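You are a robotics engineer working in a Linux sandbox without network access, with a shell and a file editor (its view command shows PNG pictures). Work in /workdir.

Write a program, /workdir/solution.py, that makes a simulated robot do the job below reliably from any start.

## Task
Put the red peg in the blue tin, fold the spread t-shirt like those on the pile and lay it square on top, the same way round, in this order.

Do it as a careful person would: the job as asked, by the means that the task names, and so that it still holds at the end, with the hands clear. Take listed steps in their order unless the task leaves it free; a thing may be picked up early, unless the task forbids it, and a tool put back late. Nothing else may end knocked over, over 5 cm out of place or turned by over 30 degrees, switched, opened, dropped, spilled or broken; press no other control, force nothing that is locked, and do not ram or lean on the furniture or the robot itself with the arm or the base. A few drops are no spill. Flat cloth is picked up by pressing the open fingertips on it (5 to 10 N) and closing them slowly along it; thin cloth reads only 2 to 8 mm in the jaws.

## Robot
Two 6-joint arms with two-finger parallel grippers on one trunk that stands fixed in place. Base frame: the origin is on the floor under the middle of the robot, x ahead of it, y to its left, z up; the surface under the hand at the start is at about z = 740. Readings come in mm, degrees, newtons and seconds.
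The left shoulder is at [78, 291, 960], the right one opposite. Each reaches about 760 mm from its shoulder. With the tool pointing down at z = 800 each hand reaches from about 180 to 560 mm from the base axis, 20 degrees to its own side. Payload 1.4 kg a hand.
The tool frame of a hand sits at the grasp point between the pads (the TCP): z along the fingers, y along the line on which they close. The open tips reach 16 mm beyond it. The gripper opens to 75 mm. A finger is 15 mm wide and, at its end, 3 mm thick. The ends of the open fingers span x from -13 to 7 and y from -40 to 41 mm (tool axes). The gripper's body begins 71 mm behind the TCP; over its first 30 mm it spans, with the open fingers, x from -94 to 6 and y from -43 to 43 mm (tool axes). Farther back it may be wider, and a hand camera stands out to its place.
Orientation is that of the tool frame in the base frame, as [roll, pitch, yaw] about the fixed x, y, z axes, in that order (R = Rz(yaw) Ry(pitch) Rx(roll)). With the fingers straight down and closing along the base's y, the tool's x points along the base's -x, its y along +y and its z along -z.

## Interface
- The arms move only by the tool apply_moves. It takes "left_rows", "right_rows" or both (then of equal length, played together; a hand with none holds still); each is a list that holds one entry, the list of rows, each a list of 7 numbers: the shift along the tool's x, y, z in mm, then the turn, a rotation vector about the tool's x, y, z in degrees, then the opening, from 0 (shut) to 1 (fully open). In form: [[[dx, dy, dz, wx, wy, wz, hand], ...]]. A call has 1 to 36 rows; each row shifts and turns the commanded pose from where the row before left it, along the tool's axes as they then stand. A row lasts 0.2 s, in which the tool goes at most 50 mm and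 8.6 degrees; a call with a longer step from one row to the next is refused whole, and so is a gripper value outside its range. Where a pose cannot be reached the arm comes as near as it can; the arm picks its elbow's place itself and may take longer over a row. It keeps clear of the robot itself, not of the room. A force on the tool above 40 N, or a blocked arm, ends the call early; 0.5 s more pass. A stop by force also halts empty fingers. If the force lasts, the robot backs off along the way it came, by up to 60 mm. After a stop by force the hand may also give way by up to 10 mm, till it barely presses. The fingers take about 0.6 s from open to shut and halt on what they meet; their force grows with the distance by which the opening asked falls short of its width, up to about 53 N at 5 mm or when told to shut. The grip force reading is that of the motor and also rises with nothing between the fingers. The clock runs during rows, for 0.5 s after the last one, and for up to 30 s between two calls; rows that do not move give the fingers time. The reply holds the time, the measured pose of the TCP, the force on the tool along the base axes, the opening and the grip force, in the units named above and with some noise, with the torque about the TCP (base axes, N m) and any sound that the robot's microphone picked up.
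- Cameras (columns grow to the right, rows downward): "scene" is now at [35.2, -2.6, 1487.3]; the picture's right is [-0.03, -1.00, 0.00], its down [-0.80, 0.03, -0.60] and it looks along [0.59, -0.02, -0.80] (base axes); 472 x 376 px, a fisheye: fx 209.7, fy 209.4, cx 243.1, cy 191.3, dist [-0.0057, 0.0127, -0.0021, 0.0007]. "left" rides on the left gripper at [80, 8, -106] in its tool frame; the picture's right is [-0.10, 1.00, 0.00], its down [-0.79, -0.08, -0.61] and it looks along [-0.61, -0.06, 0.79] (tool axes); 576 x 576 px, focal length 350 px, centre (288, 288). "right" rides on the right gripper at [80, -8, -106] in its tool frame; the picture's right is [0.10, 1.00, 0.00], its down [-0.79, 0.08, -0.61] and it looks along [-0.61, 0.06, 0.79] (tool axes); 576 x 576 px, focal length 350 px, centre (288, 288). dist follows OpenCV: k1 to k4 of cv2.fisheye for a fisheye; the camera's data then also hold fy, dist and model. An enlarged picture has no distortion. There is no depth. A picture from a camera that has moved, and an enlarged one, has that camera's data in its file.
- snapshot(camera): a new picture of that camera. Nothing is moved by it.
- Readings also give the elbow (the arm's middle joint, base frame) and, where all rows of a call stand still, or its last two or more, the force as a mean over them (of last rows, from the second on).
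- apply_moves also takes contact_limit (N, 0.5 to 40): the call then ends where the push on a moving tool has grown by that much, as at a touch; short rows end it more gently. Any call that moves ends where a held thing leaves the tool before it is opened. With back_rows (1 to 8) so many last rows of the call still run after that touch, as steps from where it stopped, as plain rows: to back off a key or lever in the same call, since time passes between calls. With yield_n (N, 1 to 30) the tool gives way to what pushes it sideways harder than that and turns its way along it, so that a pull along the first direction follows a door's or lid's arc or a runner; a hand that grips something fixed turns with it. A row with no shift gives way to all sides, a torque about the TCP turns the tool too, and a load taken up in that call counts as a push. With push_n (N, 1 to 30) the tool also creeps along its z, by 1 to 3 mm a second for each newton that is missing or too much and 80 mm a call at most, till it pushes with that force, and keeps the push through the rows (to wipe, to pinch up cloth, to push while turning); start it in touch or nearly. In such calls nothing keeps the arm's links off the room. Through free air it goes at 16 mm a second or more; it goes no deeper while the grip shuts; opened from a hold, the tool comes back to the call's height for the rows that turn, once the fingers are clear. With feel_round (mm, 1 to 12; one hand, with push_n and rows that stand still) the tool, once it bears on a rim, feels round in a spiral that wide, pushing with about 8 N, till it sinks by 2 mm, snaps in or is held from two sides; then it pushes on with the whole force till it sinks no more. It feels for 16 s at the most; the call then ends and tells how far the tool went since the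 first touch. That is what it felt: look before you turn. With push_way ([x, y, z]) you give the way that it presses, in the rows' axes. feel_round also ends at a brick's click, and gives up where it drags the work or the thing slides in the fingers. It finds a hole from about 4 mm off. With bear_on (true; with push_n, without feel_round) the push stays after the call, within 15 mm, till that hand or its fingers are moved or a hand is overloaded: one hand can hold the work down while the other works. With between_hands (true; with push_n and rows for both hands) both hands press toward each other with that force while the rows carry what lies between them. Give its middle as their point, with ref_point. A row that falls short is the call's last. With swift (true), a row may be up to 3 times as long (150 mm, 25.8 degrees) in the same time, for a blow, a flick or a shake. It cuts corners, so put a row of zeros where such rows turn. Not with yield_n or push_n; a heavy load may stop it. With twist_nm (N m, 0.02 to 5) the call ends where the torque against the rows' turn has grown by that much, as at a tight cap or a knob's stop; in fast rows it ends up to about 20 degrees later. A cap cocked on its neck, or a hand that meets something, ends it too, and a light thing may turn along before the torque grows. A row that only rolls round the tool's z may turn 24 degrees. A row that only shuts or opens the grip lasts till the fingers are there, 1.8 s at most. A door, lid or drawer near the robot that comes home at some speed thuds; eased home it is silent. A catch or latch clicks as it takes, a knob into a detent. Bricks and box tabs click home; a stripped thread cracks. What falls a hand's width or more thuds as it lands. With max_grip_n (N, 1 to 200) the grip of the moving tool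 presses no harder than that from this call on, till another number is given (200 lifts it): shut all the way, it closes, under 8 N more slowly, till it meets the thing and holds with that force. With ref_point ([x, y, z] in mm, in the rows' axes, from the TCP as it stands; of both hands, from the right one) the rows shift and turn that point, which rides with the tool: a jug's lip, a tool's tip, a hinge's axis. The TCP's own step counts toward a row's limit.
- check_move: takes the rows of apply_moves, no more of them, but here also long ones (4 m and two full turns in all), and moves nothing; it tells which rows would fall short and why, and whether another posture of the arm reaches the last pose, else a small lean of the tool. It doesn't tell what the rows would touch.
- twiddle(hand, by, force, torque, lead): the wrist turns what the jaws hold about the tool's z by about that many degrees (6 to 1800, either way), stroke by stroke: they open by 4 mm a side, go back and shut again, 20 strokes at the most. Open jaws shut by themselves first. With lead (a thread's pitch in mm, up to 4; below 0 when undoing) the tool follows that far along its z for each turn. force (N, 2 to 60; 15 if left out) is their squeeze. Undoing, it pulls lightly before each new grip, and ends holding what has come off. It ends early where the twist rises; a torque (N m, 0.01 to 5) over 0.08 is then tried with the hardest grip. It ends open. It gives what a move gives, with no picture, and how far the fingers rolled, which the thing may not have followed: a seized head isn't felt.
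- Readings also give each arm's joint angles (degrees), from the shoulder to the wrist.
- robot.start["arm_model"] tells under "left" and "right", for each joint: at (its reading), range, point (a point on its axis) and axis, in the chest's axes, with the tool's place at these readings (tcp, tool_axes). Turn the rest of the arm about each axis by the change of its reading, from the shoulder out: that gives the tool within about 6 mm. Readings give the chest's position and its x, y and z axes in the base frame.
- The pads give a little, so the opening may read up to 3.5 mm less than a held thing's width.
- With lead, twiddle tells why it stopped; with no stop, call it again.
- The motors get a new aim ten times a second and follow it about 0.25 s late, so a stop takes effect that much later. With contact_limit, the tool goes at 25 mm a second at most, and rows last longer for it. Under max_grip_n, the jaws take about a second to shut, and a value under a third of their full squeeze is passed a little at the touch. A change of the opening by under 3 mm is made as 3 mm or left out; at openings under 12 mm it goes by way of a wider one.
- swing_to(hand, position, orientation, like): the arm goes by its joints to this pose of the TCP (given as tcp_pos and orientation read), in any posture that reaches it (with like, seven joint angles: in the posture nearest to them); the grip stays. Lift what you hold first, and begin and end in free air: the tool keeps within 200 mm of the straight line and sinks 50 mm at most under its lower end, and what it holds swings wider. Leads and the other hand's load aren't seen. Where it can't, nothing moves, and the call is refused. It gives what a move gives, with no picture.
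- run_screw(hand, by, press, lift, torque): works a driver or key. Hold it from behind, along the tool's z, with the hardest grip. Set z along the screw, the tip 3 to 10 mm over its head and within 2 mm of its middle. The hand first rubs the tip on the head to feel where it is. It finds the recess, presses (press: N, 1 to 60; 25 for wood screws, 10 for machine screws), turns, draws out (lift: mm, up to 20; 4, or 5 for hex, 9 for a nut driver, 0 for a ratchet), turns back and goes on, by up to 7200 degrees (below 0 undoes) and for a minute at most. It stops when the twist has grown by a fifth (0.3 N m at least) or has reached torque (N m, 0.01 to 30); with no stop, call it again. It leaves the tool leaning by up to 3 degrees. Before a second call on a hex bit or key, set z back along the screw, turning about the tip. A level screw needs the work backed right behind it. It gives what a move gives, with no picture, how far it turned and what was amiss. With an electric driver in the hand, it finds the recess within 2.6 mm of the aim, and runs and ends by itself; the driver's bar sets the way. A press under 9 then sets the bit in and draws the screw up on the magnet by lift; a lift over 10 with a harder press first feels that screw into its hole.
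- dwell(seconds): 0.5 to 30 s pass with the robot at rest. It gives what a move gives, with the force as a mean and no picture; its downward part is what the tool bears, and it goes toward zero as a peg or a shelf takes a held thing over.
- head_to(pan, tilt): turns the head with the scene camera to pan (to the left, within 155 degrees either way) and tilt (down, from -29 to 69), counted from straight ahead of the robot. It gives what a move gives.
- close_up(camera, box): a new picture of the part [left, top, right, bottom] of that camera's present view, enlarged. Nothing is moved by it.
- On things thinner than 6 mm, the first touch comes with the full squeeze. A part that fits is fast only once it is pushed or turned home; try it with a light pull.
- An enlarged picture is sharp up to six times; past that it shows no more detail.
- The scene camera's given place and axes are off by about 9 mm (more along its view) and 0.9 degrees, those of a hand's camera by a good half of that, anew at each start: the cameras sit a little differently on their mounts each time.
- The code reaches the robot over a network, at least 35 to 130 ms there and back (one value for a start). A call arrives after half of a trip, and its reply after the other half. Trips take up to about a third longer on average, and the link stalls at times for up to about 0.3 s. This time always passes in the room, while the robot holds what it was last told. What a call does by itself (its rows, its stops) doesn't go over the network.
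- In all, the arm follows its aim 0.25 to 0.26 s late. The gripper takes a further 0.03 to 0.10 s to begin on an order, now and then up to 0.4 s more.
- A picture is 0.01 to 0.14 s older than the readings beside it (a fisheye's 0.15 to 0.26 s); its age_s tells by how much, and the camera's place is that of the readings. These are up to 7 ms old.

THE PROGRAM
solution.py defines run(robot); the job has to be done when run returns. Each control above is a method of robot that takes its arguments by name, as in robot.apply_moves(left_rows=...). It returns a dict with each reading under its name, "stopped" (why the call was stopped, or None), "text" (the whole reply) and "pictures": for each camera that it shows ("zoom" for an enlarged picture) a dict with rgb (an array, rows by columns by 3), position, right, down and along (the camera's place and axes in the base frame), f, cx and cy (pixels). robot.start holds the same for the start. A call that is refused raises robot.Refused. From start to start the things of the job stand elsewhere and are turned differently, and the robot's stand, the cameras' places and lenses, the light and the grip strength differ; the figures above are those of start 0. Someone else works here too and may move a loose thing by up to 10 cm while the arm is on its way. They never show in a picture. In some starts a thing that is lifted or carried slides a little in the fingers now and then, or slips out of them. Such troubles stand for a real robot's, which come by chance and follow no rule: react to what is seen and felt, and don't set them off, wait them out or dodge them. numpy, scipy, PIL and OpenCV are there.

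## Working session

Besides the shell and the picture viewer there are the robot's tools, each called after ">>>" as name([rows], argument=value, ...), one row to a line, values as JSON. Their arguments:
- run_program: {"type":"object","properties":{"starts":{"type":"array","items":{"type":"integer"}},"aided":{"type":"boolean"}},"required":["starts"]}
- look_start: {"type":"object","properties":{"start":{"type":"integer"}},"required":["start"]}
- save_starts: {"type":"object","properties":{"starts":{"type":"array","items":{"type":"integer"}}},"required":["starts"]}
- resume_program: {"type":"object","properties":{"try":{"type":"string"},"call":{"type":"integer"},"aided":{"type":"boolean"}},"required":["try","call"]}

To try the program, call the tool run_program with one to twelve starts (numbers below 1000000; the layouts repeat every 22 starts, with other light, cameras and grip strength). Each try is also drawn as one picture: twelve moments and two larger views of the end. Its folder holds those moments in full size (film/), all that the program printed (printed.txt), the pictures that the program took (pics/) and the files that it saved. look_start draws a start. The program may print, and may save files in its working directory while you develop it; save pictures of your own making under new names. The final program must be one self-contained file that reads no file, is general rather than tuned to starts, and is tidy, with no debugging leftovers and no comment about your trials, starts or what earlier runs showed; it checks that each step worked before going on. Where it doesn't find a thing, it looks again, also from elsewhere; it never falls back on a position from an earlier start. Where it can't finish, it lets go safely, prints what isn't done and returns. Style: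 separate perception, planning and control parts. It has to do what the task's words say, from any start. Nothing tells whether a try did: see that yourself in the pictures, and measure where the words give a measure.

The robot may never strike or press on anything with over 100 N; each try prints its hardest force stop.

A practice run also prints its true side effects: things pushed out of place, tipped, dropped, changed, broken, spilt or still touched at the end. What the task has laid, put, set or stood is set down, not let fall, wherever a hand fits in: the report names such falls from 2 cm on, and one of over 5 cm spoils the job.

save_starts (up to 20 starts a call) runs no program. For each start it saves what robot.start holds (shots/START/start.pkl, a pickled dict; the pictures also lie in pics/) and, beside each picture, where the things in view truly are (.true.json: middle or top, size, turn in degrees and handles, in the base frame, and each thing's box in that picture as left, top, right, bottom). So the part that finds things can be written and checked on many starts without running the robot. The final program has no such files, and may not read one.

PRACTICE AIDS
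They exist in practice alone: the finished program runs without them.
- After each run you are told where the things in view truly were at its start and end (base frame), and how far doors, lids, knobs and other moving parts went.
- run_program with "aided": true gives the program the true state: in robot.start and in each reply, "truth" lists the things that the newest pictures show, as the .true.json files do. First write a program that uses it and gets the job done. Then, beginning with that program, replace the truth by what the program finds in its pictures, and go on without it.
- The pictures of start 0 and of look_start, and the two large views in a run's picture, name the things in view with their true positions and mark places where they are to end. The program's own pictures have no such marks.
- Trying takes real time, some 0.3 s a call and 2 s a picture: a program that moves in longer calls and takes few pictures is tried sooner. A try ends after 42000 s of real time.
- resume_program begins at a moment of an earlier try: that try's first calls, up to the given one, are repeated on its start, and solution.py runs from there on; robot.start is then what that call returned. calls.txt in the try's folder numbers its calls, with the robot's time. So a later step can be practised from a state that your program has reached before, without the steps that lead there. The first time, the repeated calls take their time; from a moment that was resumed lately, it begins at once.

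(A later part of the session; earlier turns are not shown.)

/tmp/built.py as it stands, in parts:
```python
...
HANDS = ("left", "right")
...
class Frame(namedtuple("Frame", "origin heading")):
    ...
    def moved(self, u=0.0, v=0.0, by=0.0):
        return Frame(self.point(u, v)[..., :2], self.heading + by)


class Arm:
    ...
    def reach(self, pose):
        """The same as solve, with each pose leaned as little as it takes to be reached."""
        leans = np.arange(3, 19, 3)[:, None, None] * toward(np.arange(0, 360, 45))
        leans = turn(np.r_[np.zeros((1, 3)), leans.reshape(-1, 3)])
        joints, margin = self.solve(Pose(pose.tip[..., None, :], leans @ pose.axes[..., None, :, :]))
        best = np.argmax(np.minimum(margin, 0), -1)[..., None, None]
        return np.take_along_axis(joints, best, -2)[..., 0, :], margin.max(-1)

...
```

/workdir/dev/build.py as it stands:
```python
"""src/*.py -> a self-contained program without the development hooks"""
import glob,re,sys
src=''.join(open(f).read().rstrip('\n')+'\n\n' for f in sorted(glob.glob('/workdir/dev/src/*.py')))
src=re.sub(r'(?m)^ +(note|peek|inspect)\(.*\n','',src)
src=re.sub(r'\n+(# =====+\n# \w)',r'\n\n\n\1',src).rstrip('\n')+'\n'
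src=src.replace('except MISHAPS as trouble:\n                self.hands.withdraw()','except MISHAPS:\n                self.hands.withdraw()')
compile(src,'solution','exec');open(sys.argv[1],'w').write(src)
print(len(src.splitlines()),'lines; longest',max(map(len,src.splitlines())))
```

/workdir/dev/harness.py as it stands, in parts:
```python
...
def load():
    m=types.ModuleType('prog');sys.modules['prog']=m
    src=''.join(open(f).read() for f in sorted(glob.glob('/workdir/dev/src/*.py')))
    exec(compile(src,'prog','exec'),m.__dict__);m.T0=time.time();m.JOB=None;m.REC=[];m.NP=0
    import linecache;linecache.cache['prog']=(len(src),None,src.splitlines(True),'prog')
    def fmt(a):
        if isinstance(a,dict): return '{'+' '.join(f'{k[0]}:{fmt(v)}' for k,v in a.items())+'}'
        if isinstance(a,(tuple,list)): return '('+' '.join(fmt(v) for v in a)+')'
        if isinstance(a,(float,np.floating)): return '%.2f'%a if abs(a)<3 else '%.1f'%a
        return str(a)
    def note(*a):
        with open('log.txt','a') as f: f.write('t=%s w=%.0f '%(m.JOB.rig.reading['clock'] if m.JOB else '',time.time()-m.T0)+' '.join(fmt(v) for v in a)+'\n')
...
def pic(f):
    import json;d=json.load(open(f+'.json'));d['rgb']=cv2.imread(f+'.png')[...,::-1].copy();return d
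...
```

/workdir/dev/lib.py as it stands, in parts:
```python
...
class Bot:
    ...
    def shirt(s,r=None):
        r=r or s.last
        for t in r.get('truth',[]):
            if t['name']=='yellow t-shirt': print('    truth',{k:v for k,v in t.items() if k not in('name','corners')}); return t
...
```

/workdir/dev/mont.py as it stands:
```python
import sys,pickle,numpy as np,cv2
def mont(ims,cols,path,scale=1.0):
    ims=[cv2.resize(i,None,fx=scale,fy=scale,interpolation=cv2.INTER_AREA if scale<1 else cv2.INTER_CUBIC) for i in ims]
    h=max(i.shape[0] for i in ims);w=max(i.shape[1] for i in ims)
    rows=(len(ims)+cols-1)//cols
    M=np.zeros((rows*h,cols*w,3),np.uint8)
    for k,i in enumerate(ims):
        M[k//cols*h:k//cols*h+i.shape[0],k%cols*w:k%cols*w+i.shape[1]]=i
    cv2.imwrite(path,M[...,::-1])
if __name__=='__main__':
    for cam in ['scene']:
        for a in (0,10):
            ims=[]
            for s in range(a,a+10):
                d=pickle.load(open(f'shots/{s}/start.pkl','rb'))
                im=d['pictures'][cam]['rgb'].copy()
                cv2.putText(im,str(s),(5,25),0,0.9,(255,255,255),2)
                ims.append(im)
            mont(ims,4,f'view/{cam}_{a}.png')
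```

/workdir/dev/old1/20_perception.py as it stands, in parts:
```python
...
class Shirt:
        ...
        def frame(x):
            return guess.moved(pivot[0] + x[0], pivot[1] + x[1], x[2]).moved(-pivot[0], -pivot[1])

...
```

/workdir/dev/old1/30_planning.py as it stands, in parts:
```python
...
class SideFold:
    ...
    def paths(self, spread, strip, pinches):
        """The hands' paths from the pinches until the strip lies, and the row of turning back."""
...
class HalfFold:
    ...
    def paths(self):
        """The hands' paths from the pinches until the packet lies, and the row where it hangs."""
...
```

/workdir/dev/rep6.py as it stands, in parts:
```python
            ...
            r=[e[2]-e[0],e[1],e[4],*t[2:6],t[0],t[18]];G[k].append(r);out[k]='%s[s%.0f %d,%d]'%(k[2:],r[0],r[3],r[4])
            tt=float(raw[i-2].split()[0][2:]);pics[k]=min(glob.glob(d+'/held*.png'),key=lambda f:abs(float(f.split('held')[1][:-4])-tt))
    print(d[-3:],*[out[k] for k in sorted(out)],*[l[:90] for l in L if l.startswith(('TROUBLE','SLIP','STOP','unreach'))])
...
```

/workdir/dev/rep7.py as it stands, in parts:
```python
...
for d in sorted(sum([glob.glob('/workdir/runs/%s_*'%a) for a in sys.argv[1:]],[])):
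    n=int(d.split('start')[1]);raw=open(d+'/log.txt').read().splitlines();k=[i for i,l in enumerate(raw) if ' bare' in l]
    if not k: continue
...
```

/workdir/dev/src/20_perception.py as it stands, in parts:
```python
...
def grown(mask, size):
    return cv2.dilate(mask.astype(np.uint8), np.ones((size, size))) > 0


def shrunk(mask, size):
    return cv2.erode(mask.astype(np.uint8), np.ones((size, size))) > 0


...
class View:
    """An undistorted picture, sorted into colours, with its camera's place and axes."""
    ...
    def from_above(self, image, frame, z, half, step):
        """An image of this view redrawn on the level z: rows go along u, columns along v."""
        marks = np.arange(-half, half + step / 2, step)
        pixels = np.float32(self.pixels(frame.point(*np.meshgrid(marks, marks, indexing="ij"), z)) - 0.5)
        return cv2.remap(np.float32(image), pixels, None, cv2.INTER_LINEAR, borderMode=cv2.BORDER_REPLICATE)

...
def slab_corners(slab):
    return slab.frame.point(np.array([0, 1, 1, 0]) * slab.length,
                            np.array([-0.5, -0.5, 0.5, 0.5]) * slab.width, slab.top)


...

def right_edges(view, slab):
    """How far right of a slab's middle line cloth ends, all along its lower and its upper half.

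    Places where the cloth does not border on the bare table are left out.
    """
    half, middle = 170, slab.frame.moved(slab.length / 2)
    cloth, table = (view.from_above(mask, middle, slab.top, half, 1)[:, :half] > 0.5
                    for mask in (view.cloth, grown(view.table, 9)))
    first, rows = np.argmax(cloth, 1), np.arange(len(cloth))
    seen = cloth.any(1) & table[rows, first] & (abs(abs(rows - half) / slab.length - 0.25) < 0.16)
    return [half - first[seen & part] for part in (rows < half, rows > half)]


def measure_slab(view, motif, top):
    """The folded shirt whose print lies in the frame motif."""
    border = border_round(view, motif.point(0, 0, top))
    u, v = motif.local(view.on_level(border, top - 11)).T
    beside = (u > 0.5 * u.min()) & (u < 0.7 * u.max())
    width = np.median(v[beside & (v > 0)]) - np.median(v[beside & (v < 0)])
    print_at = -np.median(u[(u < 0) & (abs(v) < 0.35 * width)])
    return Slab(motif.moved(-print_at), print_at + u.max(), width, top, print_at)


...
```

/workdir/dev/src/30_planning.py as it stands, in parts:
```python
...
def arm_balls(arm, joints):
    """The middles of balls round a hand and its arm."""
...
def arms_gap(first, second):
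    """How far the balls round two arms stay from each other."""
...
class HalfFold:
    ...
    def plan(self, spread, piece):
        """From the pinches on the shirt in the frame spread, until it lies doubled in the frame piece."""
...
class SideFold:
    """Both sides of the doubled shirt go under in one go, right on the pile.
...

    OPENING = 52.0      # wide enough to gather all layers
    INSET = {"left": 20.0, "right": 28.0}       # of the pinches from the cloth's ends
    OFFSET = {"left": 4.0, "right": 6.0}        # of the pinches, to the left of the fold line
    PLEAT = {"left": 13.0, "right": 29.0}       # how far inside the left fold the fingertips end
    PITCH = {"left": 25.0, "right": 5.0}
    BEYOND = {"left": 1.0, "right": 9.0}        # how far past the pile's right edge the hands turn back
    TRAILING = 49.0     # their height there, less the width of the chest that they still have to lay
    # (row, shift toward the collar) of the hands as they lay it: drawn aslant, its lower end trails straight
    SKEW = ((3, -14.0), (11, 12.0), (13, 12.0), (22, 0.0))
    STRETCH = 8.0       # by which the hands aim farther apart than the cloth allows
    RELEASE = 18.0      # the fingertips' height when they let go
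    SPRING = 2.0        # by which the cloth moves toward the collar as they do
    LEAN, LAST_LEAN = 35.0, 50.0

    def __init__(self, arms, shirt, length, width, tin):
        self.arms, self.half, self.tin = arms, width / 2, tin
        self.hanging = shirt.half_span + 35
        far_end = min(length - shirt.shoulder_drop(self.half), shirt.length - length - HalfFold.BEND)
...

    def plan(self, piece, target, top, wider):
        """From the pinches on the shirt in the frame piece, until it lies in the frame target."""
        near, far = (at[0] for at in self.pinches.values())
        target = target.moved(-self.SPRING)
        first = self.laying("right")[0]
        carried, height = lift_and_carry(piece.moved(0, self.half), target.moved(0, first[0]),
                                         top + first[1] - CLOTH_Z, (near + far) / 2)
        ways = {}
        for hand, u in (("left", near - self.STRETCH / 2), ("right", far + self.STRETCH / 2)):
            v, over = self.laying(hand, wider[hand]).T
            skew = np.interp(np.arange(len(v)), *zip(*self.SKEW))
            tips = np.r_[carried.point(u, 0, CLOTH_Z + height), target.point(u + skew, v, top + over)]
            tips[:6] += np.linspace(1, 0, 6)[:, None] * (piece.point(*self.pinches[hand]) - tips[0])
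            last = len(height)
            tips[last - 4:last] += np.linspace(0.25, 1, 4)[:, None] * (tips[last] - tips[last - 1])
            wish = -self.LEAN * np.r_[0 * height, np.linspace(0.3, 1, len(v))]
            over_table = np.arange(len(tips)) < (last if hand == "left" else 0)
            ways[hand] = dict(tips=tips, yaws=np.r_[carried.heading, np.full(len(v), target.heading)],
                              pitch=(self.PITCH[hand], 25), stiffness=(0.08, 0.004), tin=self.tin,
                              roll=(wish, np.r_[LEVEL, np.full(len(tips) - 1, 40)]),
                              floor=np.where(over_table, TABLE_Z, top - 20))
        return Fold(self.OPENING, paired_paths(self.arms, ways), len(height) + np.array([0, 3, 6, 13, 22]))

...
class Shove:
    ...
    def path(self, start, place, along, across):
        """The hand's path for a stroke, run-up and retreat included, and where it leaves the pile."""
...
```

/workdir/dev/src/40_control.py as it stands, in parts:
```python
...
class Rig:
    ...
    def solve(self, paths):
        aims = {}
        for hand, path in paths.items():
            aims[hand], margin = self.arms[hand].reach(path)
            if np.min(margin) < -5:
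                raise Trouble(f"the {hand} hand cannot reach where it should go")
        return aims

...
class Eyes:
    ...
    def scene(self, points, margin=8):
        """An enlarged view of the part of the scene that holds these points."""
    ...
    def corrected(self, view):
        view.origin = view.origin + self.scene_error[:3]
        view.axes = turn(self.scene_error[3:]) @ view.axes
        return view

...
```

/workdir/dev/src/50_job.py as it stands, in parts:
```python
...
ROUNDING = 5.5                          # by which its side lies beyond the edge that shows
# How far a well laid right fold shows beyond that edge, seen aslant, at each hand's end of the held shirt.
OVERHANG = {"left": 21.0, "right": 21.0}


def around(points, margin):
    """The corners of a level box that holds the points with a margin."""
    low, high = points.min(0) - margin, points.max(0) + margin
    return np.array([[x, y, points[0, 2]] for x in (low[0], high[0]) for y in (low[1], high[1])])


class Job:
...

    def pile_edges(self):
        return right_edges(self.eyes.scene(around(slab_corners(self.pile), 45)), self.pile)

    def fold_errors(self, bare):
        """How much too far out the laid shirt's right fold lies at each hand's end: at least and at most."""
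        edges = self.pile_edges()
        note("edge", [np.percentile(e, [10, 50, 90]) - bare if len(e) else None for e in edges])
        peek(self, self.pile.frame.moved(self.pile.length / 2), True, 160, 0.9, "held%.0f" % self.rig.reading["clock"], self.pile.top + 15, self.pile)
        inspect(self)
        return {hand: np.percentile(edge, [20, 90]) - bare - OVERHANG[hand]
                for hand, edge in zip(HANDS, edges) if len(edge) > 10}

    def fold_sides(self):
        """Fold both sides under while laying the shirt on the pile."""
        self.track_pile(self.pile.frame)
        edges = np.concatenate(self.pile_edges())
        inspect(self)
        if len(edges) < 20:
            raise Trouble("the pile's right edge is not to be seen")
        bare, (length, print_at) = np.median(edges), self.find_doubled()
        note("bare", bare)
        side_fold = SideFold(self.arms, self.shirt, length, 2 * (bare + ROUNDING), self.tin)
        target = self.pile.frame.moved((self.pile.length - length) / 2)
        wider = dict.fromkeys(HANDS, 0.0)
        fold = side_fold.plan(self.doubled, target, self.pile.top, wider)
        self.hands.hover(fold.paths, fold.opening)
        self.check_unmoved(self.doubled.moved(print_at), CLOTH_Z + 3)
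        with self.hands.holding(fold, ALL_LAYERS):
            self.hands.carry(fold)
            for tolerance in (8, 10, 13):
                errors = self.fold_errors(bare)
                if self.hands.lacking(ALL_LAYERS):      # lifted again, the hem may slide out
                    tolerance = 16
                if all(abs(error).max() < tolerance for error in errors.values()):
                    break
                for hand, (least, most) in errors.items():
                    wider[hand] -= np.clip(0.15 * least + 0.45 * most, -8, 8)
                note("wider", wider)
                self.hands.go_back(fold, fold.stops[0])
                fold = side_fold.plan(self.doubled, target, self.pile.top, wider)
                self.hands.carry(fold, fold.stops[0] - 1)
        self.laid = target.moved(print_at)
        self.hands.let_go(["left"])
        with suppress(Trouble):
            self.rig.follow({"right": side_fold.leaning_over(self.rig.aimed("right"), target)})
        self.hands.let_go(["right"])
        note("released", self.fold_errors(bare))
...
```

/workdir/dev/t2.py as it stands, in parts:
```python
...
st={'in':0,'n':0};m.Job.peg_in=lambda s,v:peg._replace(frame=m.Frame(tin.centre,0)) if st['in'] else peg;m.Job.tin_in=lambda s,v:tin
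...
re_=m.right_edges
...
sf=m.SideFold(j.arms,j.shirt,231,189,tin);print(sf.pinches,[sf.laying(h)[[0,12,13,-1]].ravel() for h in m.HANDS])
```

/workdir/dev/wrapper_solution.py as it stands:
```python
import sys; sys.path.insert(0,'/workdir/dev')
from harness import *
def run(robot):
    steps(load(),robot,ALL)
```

View /workdir/view/m.png

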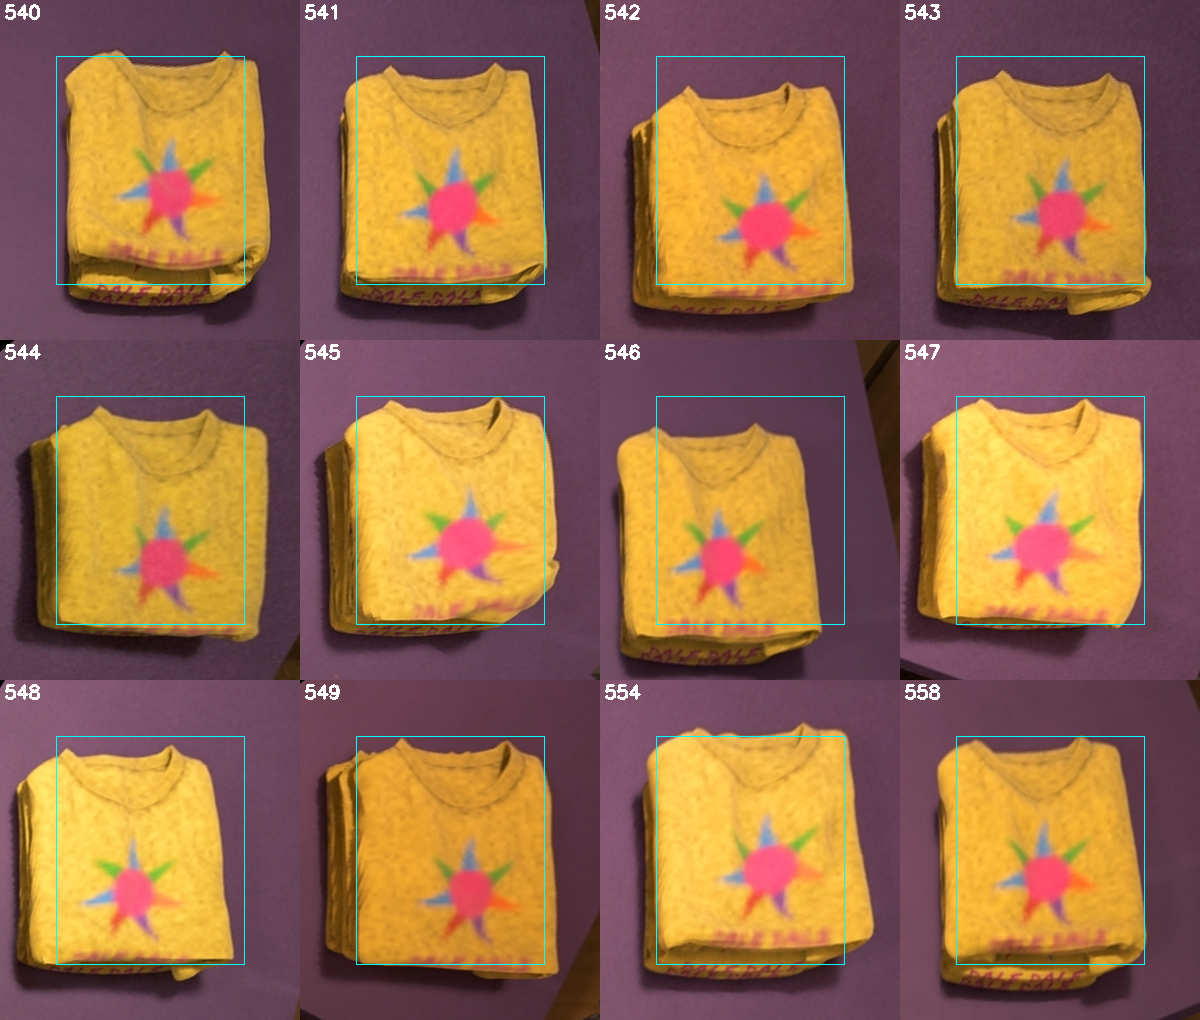

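```bash
cd /workdir; python3 - <<'E'
import glob,cv2,numpy as np,sys
sys.path.insert(0,'dev')
from mont import mont
ims=[]
for s in (545,540):
    zs=sorted(glob.glob(f'runs/041_start{s}/pics/*_zoom.png'));print(s,len(zs),[z[-12:-9] for z in zs[-14:]])
    for z in zs[-12:][::1]:
        im=cv2.imread(z);im=cv2.resize(im,(300,300),interpolation=cv2.INTER_AREA);cv2.putText(im,f'{s} {z[-12:-9]}',(4,16),0,.5,(255,255,255),1);ims.append(im)
mont(ims,6,'view/m.png',0.8)
E
```

```text
545 30 ['193', '194', '202', '213', '222', '231', '254', '255', '262', '270', '278', '285', '293', '300']
540 26 ['174', '182', '183', '184', '185', '192', '203', '212', '221', '244', '245', '253', '261', '269']
```

View /workdir/view/m.png

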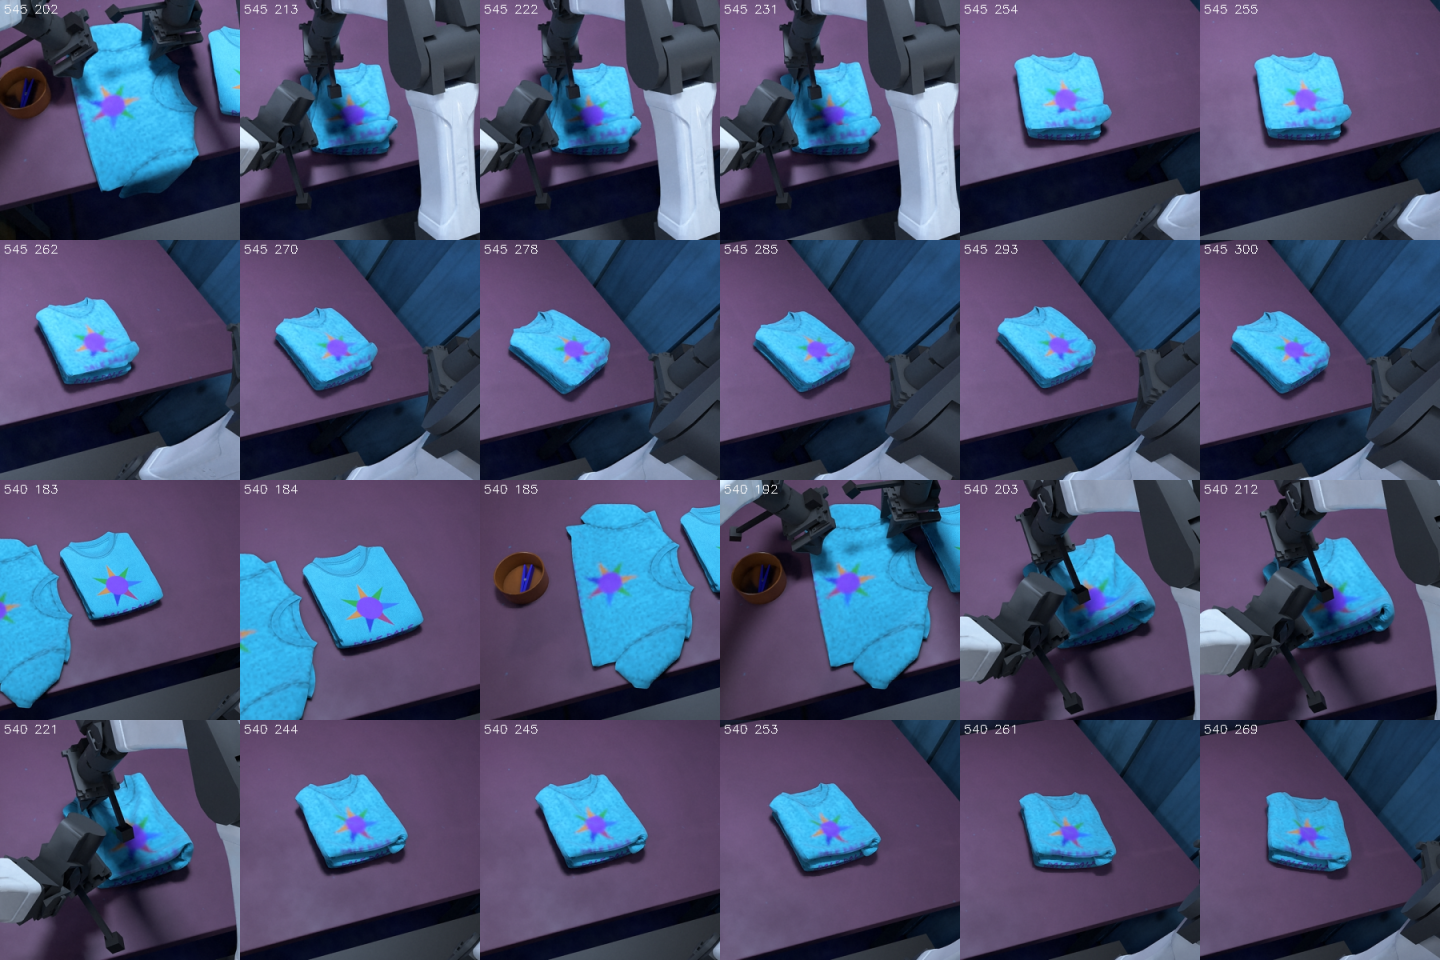

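```bash
cd /workdir; cat > dev/t12.py <<'E'
import sys,glob,re,numpy as np,cv2
sys.path.insert(0,'/workdir/dev')
from harness import *
from mont import mont
m=load();R=[];ims=[]
for d in sorted(glob.glob('runs/03[5689]_*')):
    if d.endswith('470'): continue
    L=open(d+'/log.txt').read().splitlines()
    held=sorted(glob.glob(d+'/held*.png'),key=lambda f:int(f.split('held')[1][:-4]))
    T=[l for l in L if ' TRUE' in l][1:];E=[l for l in L if ' edge ' in l]
    n=len(held)-(0 if '038' in d else 2)
    for k in range(min(n,len(T))):
        t=[int(x) for x in re.findall(r'-?\d+',T[k].split('TRUE')[1])]
        rgb=cv2.imread(held[k])[...,::-1].copy()
        cy=(rgb[...,0]==0)&(rgb[...,1]==255)&(rgb[...,2]==255);clean=cv2.inpaint(rgb,np.uint8(cy),2,cv2.INPAINT_TELEA)
        v=m.View(dict(rgb=clean,position=[0,0,0],right=[1,0,0],down=[0,1,0],along=[0,0,1],f=1,cx=0,cy=0))
        c=m.grown(m.shrunk(v.cloth,3),3);U,V=np.meshgrid(np.arange(160,-160,-1.),np.arange(144,-144,-1.),indexing='ij')
        edge=np.where(c,-V,-200).max(1);u=U[:,0]
        e=np.median(edge[(u<-20)&(u>-70)])
        low=u[edge>e-10].min()
        far=u[edge>np.median(edge[(u>20)&(u<70)])-15].max()
        R.append((t[2],t[3],t[4],low,far,e))
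        im=clean[150:,130:].copy();cv2.putText(im,f'{t[2]} {low:.0f}',(2,165),0,.5,(255,255,255),1);cv2.putText(im,d[6:8]+'.'+d[-3:]+'.%d'%k,(2,12),0,.4,(0,0,0),1);ims.append(im)
R=np.array(R);print(len(R));print(np.corrcoef(R.T).round(2));print(np.percentile(R,[5,25,50,75,95],axis=0))
o=np.argsort(-R[:,3]);pick=list(o[:24])+list(o[24:-8:max(1,(len(o)-32)//16)][:16])+list(o[-8:])
mont([ims[i] for i in pick],8,'view/m.png',1.0)
E
python3 dev/t12.py
```

```text
192
[[ 1.  -0.5  0.5  0.7  0.2  0.3]
 [-0.5  1.  -0.2  0.1 -0.1 -0.7]
 [ 0.5 -0.2  1.   0.3  0.5  0.2]
 [ 0.7  0.1  0.3  1.   0.2  0.2]
 [ 0.2 -0.1  0.5  0.2  1.   0.1]
 [ 0.3 -0.7  0.2  0.2  0.1  1. ]]
[[-130.  -112.    83.  -128.3   87.5   85.5]
 [-119.   -99.    93.  -116.    98.    97. ]
 [-113.   -89.   100.  -107.   103.   103. ]
 [-101.8  -77.   105.   -95.8  110.   107. ]
 [ -86.   -58.7  113.9  -83.6  118.4  113.4]]
```

View /workdir/view/m.png

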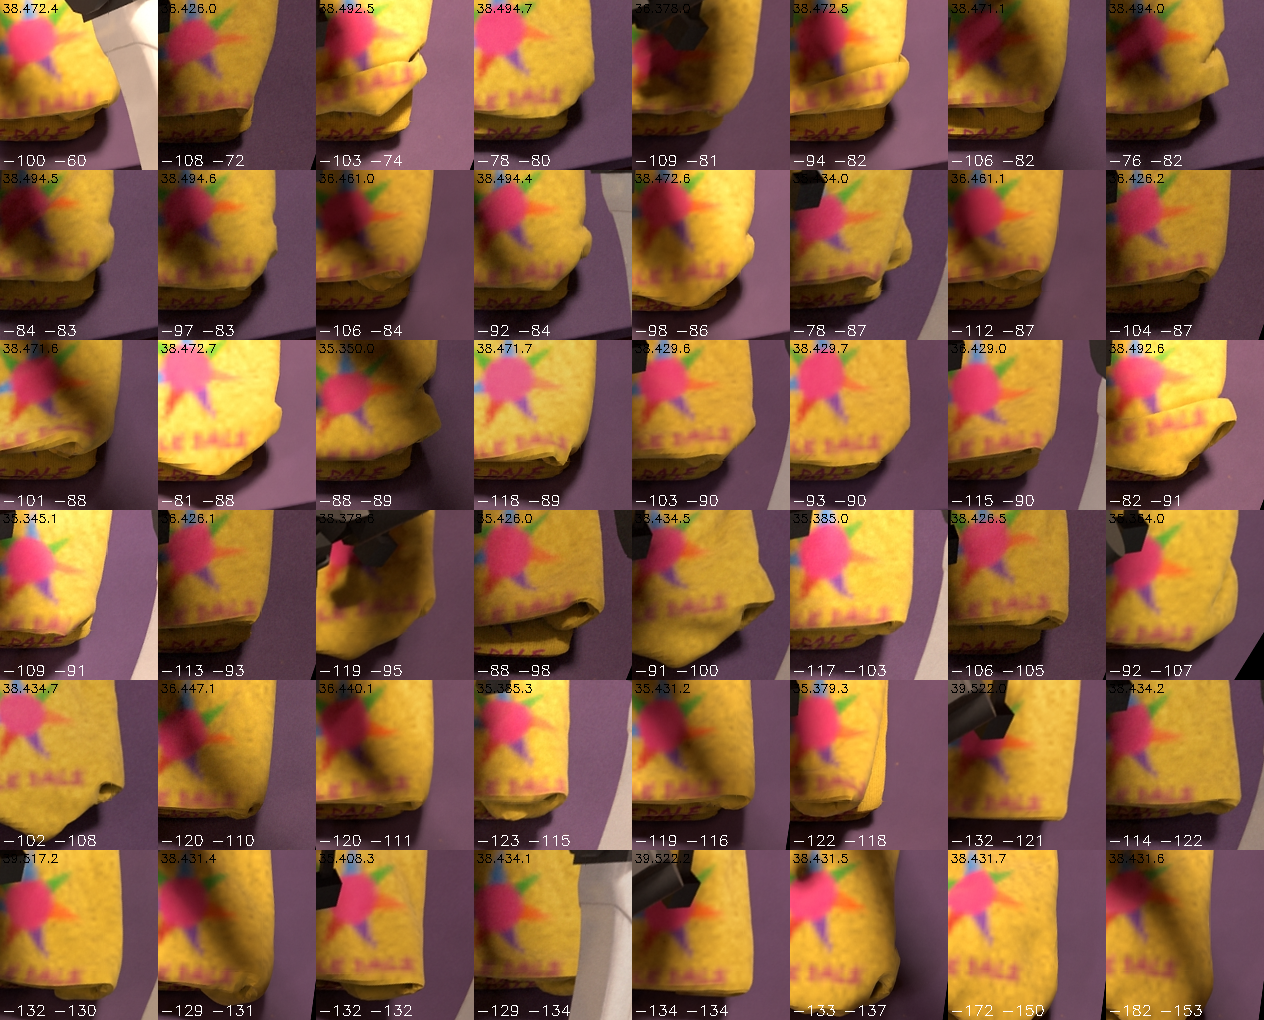

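```bash
cd /workdir; cp -r dev/src dev/old11; python3 - <<'E'
f='dev/src/20_perception.py';s=open(f).read()
a=s.index('def right_edges');b=s.index('def measure_slab')
s=s[:a]+'''class RightSide:
    """How far right of a slab's middle line cloth ends, wherever it borders on the bare table."""

    def __init__(self, view, slab):
        half, middle = 170, slab.frame.moved(slab.length / 2)
        cloth, table = (view.from_above(mask, middle, slab.top, half, 1)[:, :half] > 0.5
                        for mask in (view.cloth, grown(view.table, 9)))
        first, rows = np.argmax(cloth, 1), np.arange(len(cloth))
        seen = cloth.any(1) & table[rows, first]
        self.u, self.reach = rows[seen] - half + slab.length / 2, half - first[seen]
        # the same along its lower and along its upper half
        self.halves = [self.reach[abs(self.u / slab.length - share) < 0.16] for share in (0.25, 0.75)]

    def lower_corner(self):
        """How far up the slab this side begins, or None where that is hidden."""
        beside = self.reach[(self.u > 50) & (self.u < 100)]
        if len(beside) < 10:
            return None
        corner = self.u[self.reach > np.median(beside) - 10].min()
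        return corner if np.any((self.u < corner) & (self.u > corner - 25)) else None


'''+s[b:]
open(f,'w').write(s)
E
cat > dev/t13.py <<'E'
import sys,glob,re,os,numpy as np,cv2,pickle
sys.path.insert(0,'/workdir/dev')
from harness import *
m=load();R=[]
for d in sorted(glob.glob('runs/03[689]_*')):
    if d.endswith('470'): continue
    L=open(d+'/log.txt').read().splitlines();held=glob.glob(d+'/held*.png');T=[l for l in L if ' TRUE' in l][1:]
    j=pickle.load(open(glob.glob(d+'/ck_fetchpile*')[0],'rb'))
    P={int(os.path.basename(f)[:3]):f for f in glob.glob(d+'/pics/*.png')}
    H=[P[n] for n in sorted(P) if 'zoom' in P[n] and 'zoom' in P.get(n+1,'') and 'scene' in P.get(n+2,'')]
    if '038' in d: H=H[:-1]
    H=H[-len(held):];out=[]
    for k,f in enumerate(H[:len(held)-(0 if '038' in d else 2)]):
        c=m.RightSide(j.eyes.corrected(m.View(pic(f[:-4]))),j.pile).lower_corner()
        t=[int(x) for x in re.findall(r'-?\d+',T[k].split('TRUE')[1])]
        out.append('%s(%d)'%('--' if c is None else '%.0f'%c,t[2]))
        if c is not None: R.append((c,t[2]))
    print(d[6:8],d[-3:],*out)
R=np.array(R);print(np.corrcoef(R.T)[0,1],np.percentile(R,[5,25,50,75,95],axis=0).T)
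E
python3 dev/t13.py
```

```text
36 345 15(-130) -0(-125)
36 350 25(-120) 3(-119)
36 364 14(-113)
36 378 37(-109) 22(-105)
36 408 3(-122)
36 426 50(-108) 28(-113) 33(-104)
36 429 31(-115) 8(-122)
36 434 27(-93) 26(-91)
36 440 24(-121) 7(-120)
36 443 5(-121) -2(-121) 4(-119)
36 447 4(-121) 11(-120) 4(-124)
36 461 38(-106) 33(-112) 16(-118)
38 378 3(-113) 8(-114) --(-104) 8(-99) 15(-87) 6(-101) 22(-119)
38 426 -1(-113) 12(-118) 5(-105) 14(-107) 14(-105) 13(-106) 16(-100) 25(-96)
38 429 28(-93) 25(-97) --(-86) 26(-89) 20(-93) --(-109) 29(-103)
38 431 -2(-118) 13(-110) 5(-117) -2(-134) -13(-129) -14(-133) -20(-182) --(-172)
38 434 -0(-117) 20(-129) --(-114) -4(-112) 1(-95) 12(-91) 17(-102) 11(-102)
38 448 0(-121) 17(-113) 13(-122) 17(-112) 15(-122) 16(-112)
38 461 1(-117) 24(-119) 21(-119) 11(-123) 12(-115) 3(-130) 10(-118)
38 471 -3(-108) 31(-106) 37(-119) 12(-118) 14(-103) 7(-101) 12(-101)
38 472 1(-115) 9(-115) -2(-105) 8(-109) 8(-100) --(-94) 37(-98) 35(-81)
38 492 0(-107) 22(-117) 2(-103) 10(-112) -2(-99) 11(-103) 45(-82) 27(-85)
38 494 -1(-76) 36(-97) 17(-85) 25(-92) 14(-92) 36(-84) 36(-97)
39 510 -12(-134) 5(-117) 3(-118)
39 514 11(-111) -4(-121) 2(-114)
39 515 -3(-115) -9(-119) --(-116)
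39 516 3(-118) -2(-118) -5(-119)
39 517 7(-116) -0(-114) -12(-132)
39 519 -6(-124) -6(-123) -3(-119)
39 520 9(-116)
39 521 15(-112) 13(-109) 15(-107)
39 522 -3(-132) -7(-119) -15(-134)
39 523 21(-108)
39 524 --(-110) --(-111) --(-117)
39 525 22(-102)
0.5458211932017026 [[  -8.5    1.    10.6   21.3   35.9]
 [-131.4 -119.  -113.  -103.   -87.6]]
```

```bash
cd /workdir; python3 - <<'E'
def edit(f,*pairs):
    s=open(f).read()
    for a,b in pairs:
        assert s.count(a)==1,a
        s=s.replace(a,b)
    open(f,'w').write(s)
edit('dev/src/30_planning.py',
("""    # (row, shift toward the collar) of the hands as they lay it: drawn aslant, its lower end trails straight
    SKEW = ((3, -14.0), (11, 12.0), (13, 12.0), (22, 0.0))
""","""    # Drawn aslant, the right side's lower end trails straight: at these rows the hands are so far
    # toward the collar, and so much more for each mm by which that side is to lie farther up.
    SKEW_ROWS, SKEW, SKEW_GAIN = (3, 11, 13, 22), np.array([-16, 11, 11, 0]), np.array([3, 1, 1, 0])
"""),
("""    def plan(self, piece, target, top, wider):
""","""    def plan(self, piece, target, top, wider, farther):
"""),
("""            skew = np.interp(np.arange(len(v)), *zip(*self.SKEW))
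""","""            skew = np.interp(np.arange(len(v)), self.SKEW_ROWS, self.SKEW + farther * self.SKEW_GAIN)
"""))
edit('dev/src/50_job.py',
("""OVERHANG = {"left": 21.0, "right": 21.0}
""","""OVERHANG = 21.0
CORNER = 8.0                            # how far up the pile that fold's lower end shows
"""),
("""# How far a well laid right fold shows beyond that edge, seen aslant, at each hand's end of the held shirt.
OVERHANG = 21.0
""","""OVERHANG = 21.0                         # how far beyond that edge a well laid right fold shows, aslant
"""),
("""    def pile_edges(self):
        return right_edges(self.eyes.scene(around(slab_corners(self.pile), 45)), self.pile)

    def fold_errors(self, bare):
        \"\"\"How much too far out the laid shirt's right fold lies at each hand's end: at least and at most.\"\"\"
        edges = self.pile_edges()
        note("edge", [np.percentile(e, [10, 50, 90]) - bare if len(e) else None for e in edges])
""","""    def pile_side(self):
        return RightSide(self.eyes.scene(around(slab_corners(self.pile), 45)), self.pile)

    def fold_errors(self, bare):
        \"\"\"How the laid shirt's right fold is off.

        Tells how much too far out it lies at each hand's end, at least and at most,
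        and how much too far up it begins.
        \"\"\"
        side = self.pile_side()
        corner = side.lower_corner()
        note("edge", [np.percentile(e, [10, 50, 90]) - bare if len(e) else None for e in side.halves], corner)
"""),
("""        return {hand: np.percentile(edge, [20, 90]) - bare - OVERHANG[hand]
                for hand, edge in zip(HANDS, edges) if len(edge) > 10}
""","""        out = {hand: np.percentile(half, [20, 90]) - bare - OVERHANG
               for hand, half in zip(HANDS, side.halves) if len(half) > 10}
        return out, 0.0 if corner is None else corner - CORNER
"""),
("edges = np.concatenate(self.pile_edges())","edges = np.concatenate(self.pile_side().halves)"),
("""        wider = dict.fromkeys(HANDS, 0.0)
        fold = side_fold.plan(self.doubled, target, self.pile.top, wider)
""","""        wider, farther = dict.fromkeys(HANDS, 0.0), 0.0
        fold = side_fold.plan(self.doubled, target, self.pile.top, wider, farther)
"""),
("""                errors = self.fold_errors(bare)
""","""                out, up = self.fold_errors(bare)
"""),
("""                if all(abs(error).max() < tolerance for error in errors.values()):
                    break
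                for hand, (least, most) in errors.items():
                    wider[hand] -= np.clip(0.15 * least + 0.45 * most, -8, 8)
                note("wider", wider)
""","""                if abs(up) < tolerance + 8 and all(abs(error).max() < tolerance for error in out.values()):
                    break
                for hand, (least, most) in out.items():
                    wider[hand] -= np.clip(0.15 * least + 0.45 * most, -8, 8)
                farther = np.clip(farther - 0.35 * up, -10, 6)
                note("wider", wider, farther)
"""),
("""                fold = side_fold.plan(self.doubled, target, self.pile.top, wider)
                self.hands.carry""","""                fold = side_fold.plan(self.doubled, target, self.pile.top, wider, farther)
                self.hands.carry"""))
E
cat dev/t2.py | head -40
cat > dev/t14.py <<'E'
import sys,glob,re,os,numpy as np,pickle
sys.path.insert(0,'/workdir/dev')
from harness import *
m=load();m.note=lambda *a:None
for d in sorted(glob.glob('runs/03[69]_*')):
    j=pickle.load(open(glob.glob(d+'/ck_fetchpile*')[0],'rb'));sf=m.SideFold(j.arms,j.shirt,230,188,j.tin);o=[]
    for far in (0,-10,6):
        f=sf.plan(j.doubled,j.pile.frame,j.pile.top,dict(left=0,right=0),far)
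        J={h:j.arms[h].solve(p) for h,p in f.paths.items()}
        o.append('%5.1f %5.1f gap %3.0f'%(J['left'][1].min(),J['right'][1].min(),m.arms_gap(*(m.arm_balls(j.arms[h],J[h][0]) for h in m.HANDS)).min()))
    print(d[6:8],d[-3:],' | '.join(o))
E
python3 dev/t14.py
```

```text
import sys;sys.path.insert(0,'/workdir/dev')
from harness import *
m=load();d='/workdir/runs/025_start286/';j=dry_job(m,d+'ck_getready*','/workdir/start0/pics/000_left')
j.hands=m.Hands(j.rig);j.home=None;v=m.View(j.rig.robot.pic)
peg=m.Block(m.Frame(np.array([367.,125]),14.),70,18,16);tin=m.Tin(np.array([388.,253]),50,40)
st={'in':0,'n':0};m.Job.peg_in=lambda s,v:peg._replace(frame=m.Frame(tin.centre,0)) if st['in'] else peg;m.Job.tin_in=lambda s,v:tin
m.Rig.gap=lambda s,h:15. if s.opening[h]==0 else s.opening[h]
rp=m.Job.release_peg
def rel(s): rp(s);st['in']=1
m.Job.release_peg=rel
m.Job.find_motif=lambda s,g,z,*a:(v,g);m.lower_edge=lambda *a:66;m.Job.look_down_on=lambda s,sc,mo,z:mo.point(0,0,z);m.Job.check_unmoved=lambda *a:None;m.misshape=lambda *a:0
re_=m.right_edges
def edges(v,s): re_(v,s);st['n']+=1;return [np.full(60,120 if st['n']==2 else 89)]*2
m.right_edges=edges;m.Motif.locate=lambda s,v,g,*a:(g,1);m.note=lambda *a:None;m.DRY=1
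for n in ALL[1:]: getattr(j,n)();print(n,j.rig.robot.n,j.rig.robot.rows)
j.hands.withdraw()
sf=m.SideFold(j.arms,j.shirt,231,189,tin);print(sf.pinches,[sf.laying(h)[[0,12,13,-1]].ravel() for h in m.HANDS])
36 345   4.6   6.9 gap  33 |   4.6   6.8 gap  33 |   5.5   6.0 gap  33
36 350   5.8   8.2 gap  31 |   8.6   6.0 gap  37 |   7.1   5.4 gap  31
36 364   7.5   4.7 gap  34 |   7.5   6.4 gap  34 |   6.1   8.4 gap  35
36 378   5.2   4.8 gap  34 |   7.6   4.8 gap  34 |   7.6   4.8 gap  32
36 408   4.8   5.7 gap  36 |   7.1   6.3 gap  35 |   3.8   4.1 gap  33
36 426   7.1   6.5 gap  33 |   7.1   5.6 gap  34 |   6.7   7.1 gap  34
36 429   4.3   5.5 gap  32 |   4.2   7.8 gap  32 |   4.3   8.6 gap  32
36 434   5.3   6.1 gap  32 |   6.5   6.5 gap  30 |   7.3   4.7 gap  30
36 440   4.8   8.3 gap  32 |   5.3   8.3 gap  31 |   5.0   8.3 gap  32
36 443   5.5   8.2 gap  36 |   7.2   7.2 gap  34 |   4.8   6.8 gap  38
36 447   8.8   5.6 gap  35 |   4.4   7.9 gap  35 |   6.1   7.3 gap  33
36 461   5.0   8.5 gap  28 |   4.3   8.4 gap  27 |   5.0   9.4 gap  36
39 510   7.8   5.1 gap  33 |   6.3   8.8 gap  33 |   7.7   5.6 gap  33
39 514   5.2   7.8 gap  33 |   4.9   5.2 gap  33 |   5.2   6.4 gap  33
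39 515   8.3   7.9 gap  33 |   8.3   7.9 gap  35 |   8.0   7.9 gap  35
39 516   5.8   6.2 gap  32 |   7.4   7.3 gap  26 |   7.8   6.6 gap  35
39 517   5.3   7.9 gap  32 |   6.5   8.2 gap  32 |   5.6   7.5 gap  32
39 519   6.5   7.2 gap  32 |   7.2   8.3 gap  35 |   4.2   8.1 gap  34
39 520   6.3   7.5 gap  34 |   5.1   8.4 gap  33 |   8.0   4.2 gap  33
39 521   8.5   8.5 gap  33 |   7.0   7.6 gap  34 |   8.5   7.6 gap  31
39 522   6.1   7.6 gap  32 |   6.1   6.0 gap  33 |   5.3   7.0 gap  31
39 523   4.3   7.8 gap  32 |   8.7   7.8 gap  32 |   6.5   6.9 gap  32
39 524   7.4   4.5 gap  35 |   7.4   7.9 gap  35 |   6.0   7.9 gap  35
39 525   7.0   5.6 gap  34 |   7.0   8.3 gap  34 |   6.6   4.7 gap  32
```

```bash
cd /workdir; python3 - <<'E'
s=open('dev/t2.py').read()
s=s.replace("re_=m.right_edges\n","").replace("def edges(v,s): re_(v,s);st['n']+=1;return [np.full(60,120 if st['n']==2 else 89)]*2","ini=m.RightSide.__init__\ndef edges(o,v,s): ini(o,v,s);o.lower_corner();st['n']+=1;o.halves=[np.full(60,130 if st['n']==2 else 110 if st['n']>2 else 89)]*2;o.lower_corner=lambda:(40 if st['n']==3 else None)").replace("m.right_edges=edges;","m.RightSide.__init__=edges;")
open('dev/t2.py','w').write(s)
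E
python3 dev/t2.py | tail -6; python3 dev/build.py dev/built_v3.py; cp dev/wrapper_solution.py solution.py
```

```text
fetch_pile 54 321
fold_sides 91 605
smooth_laid 105 693
check_laid 106 693
return_pile 124 846
{'left': (20.0, 98.5), 'right': (168.62519270370996, 100.5)} [array([121.5, 375.1, -87.5, 197. , -79.5, 169. ,  81.5,  18. ]), array([113.5, 357.9, -95.5, 179.8, -87.5, 151.8,  64.3,  18. ])]
1916 lines; longest 110
```

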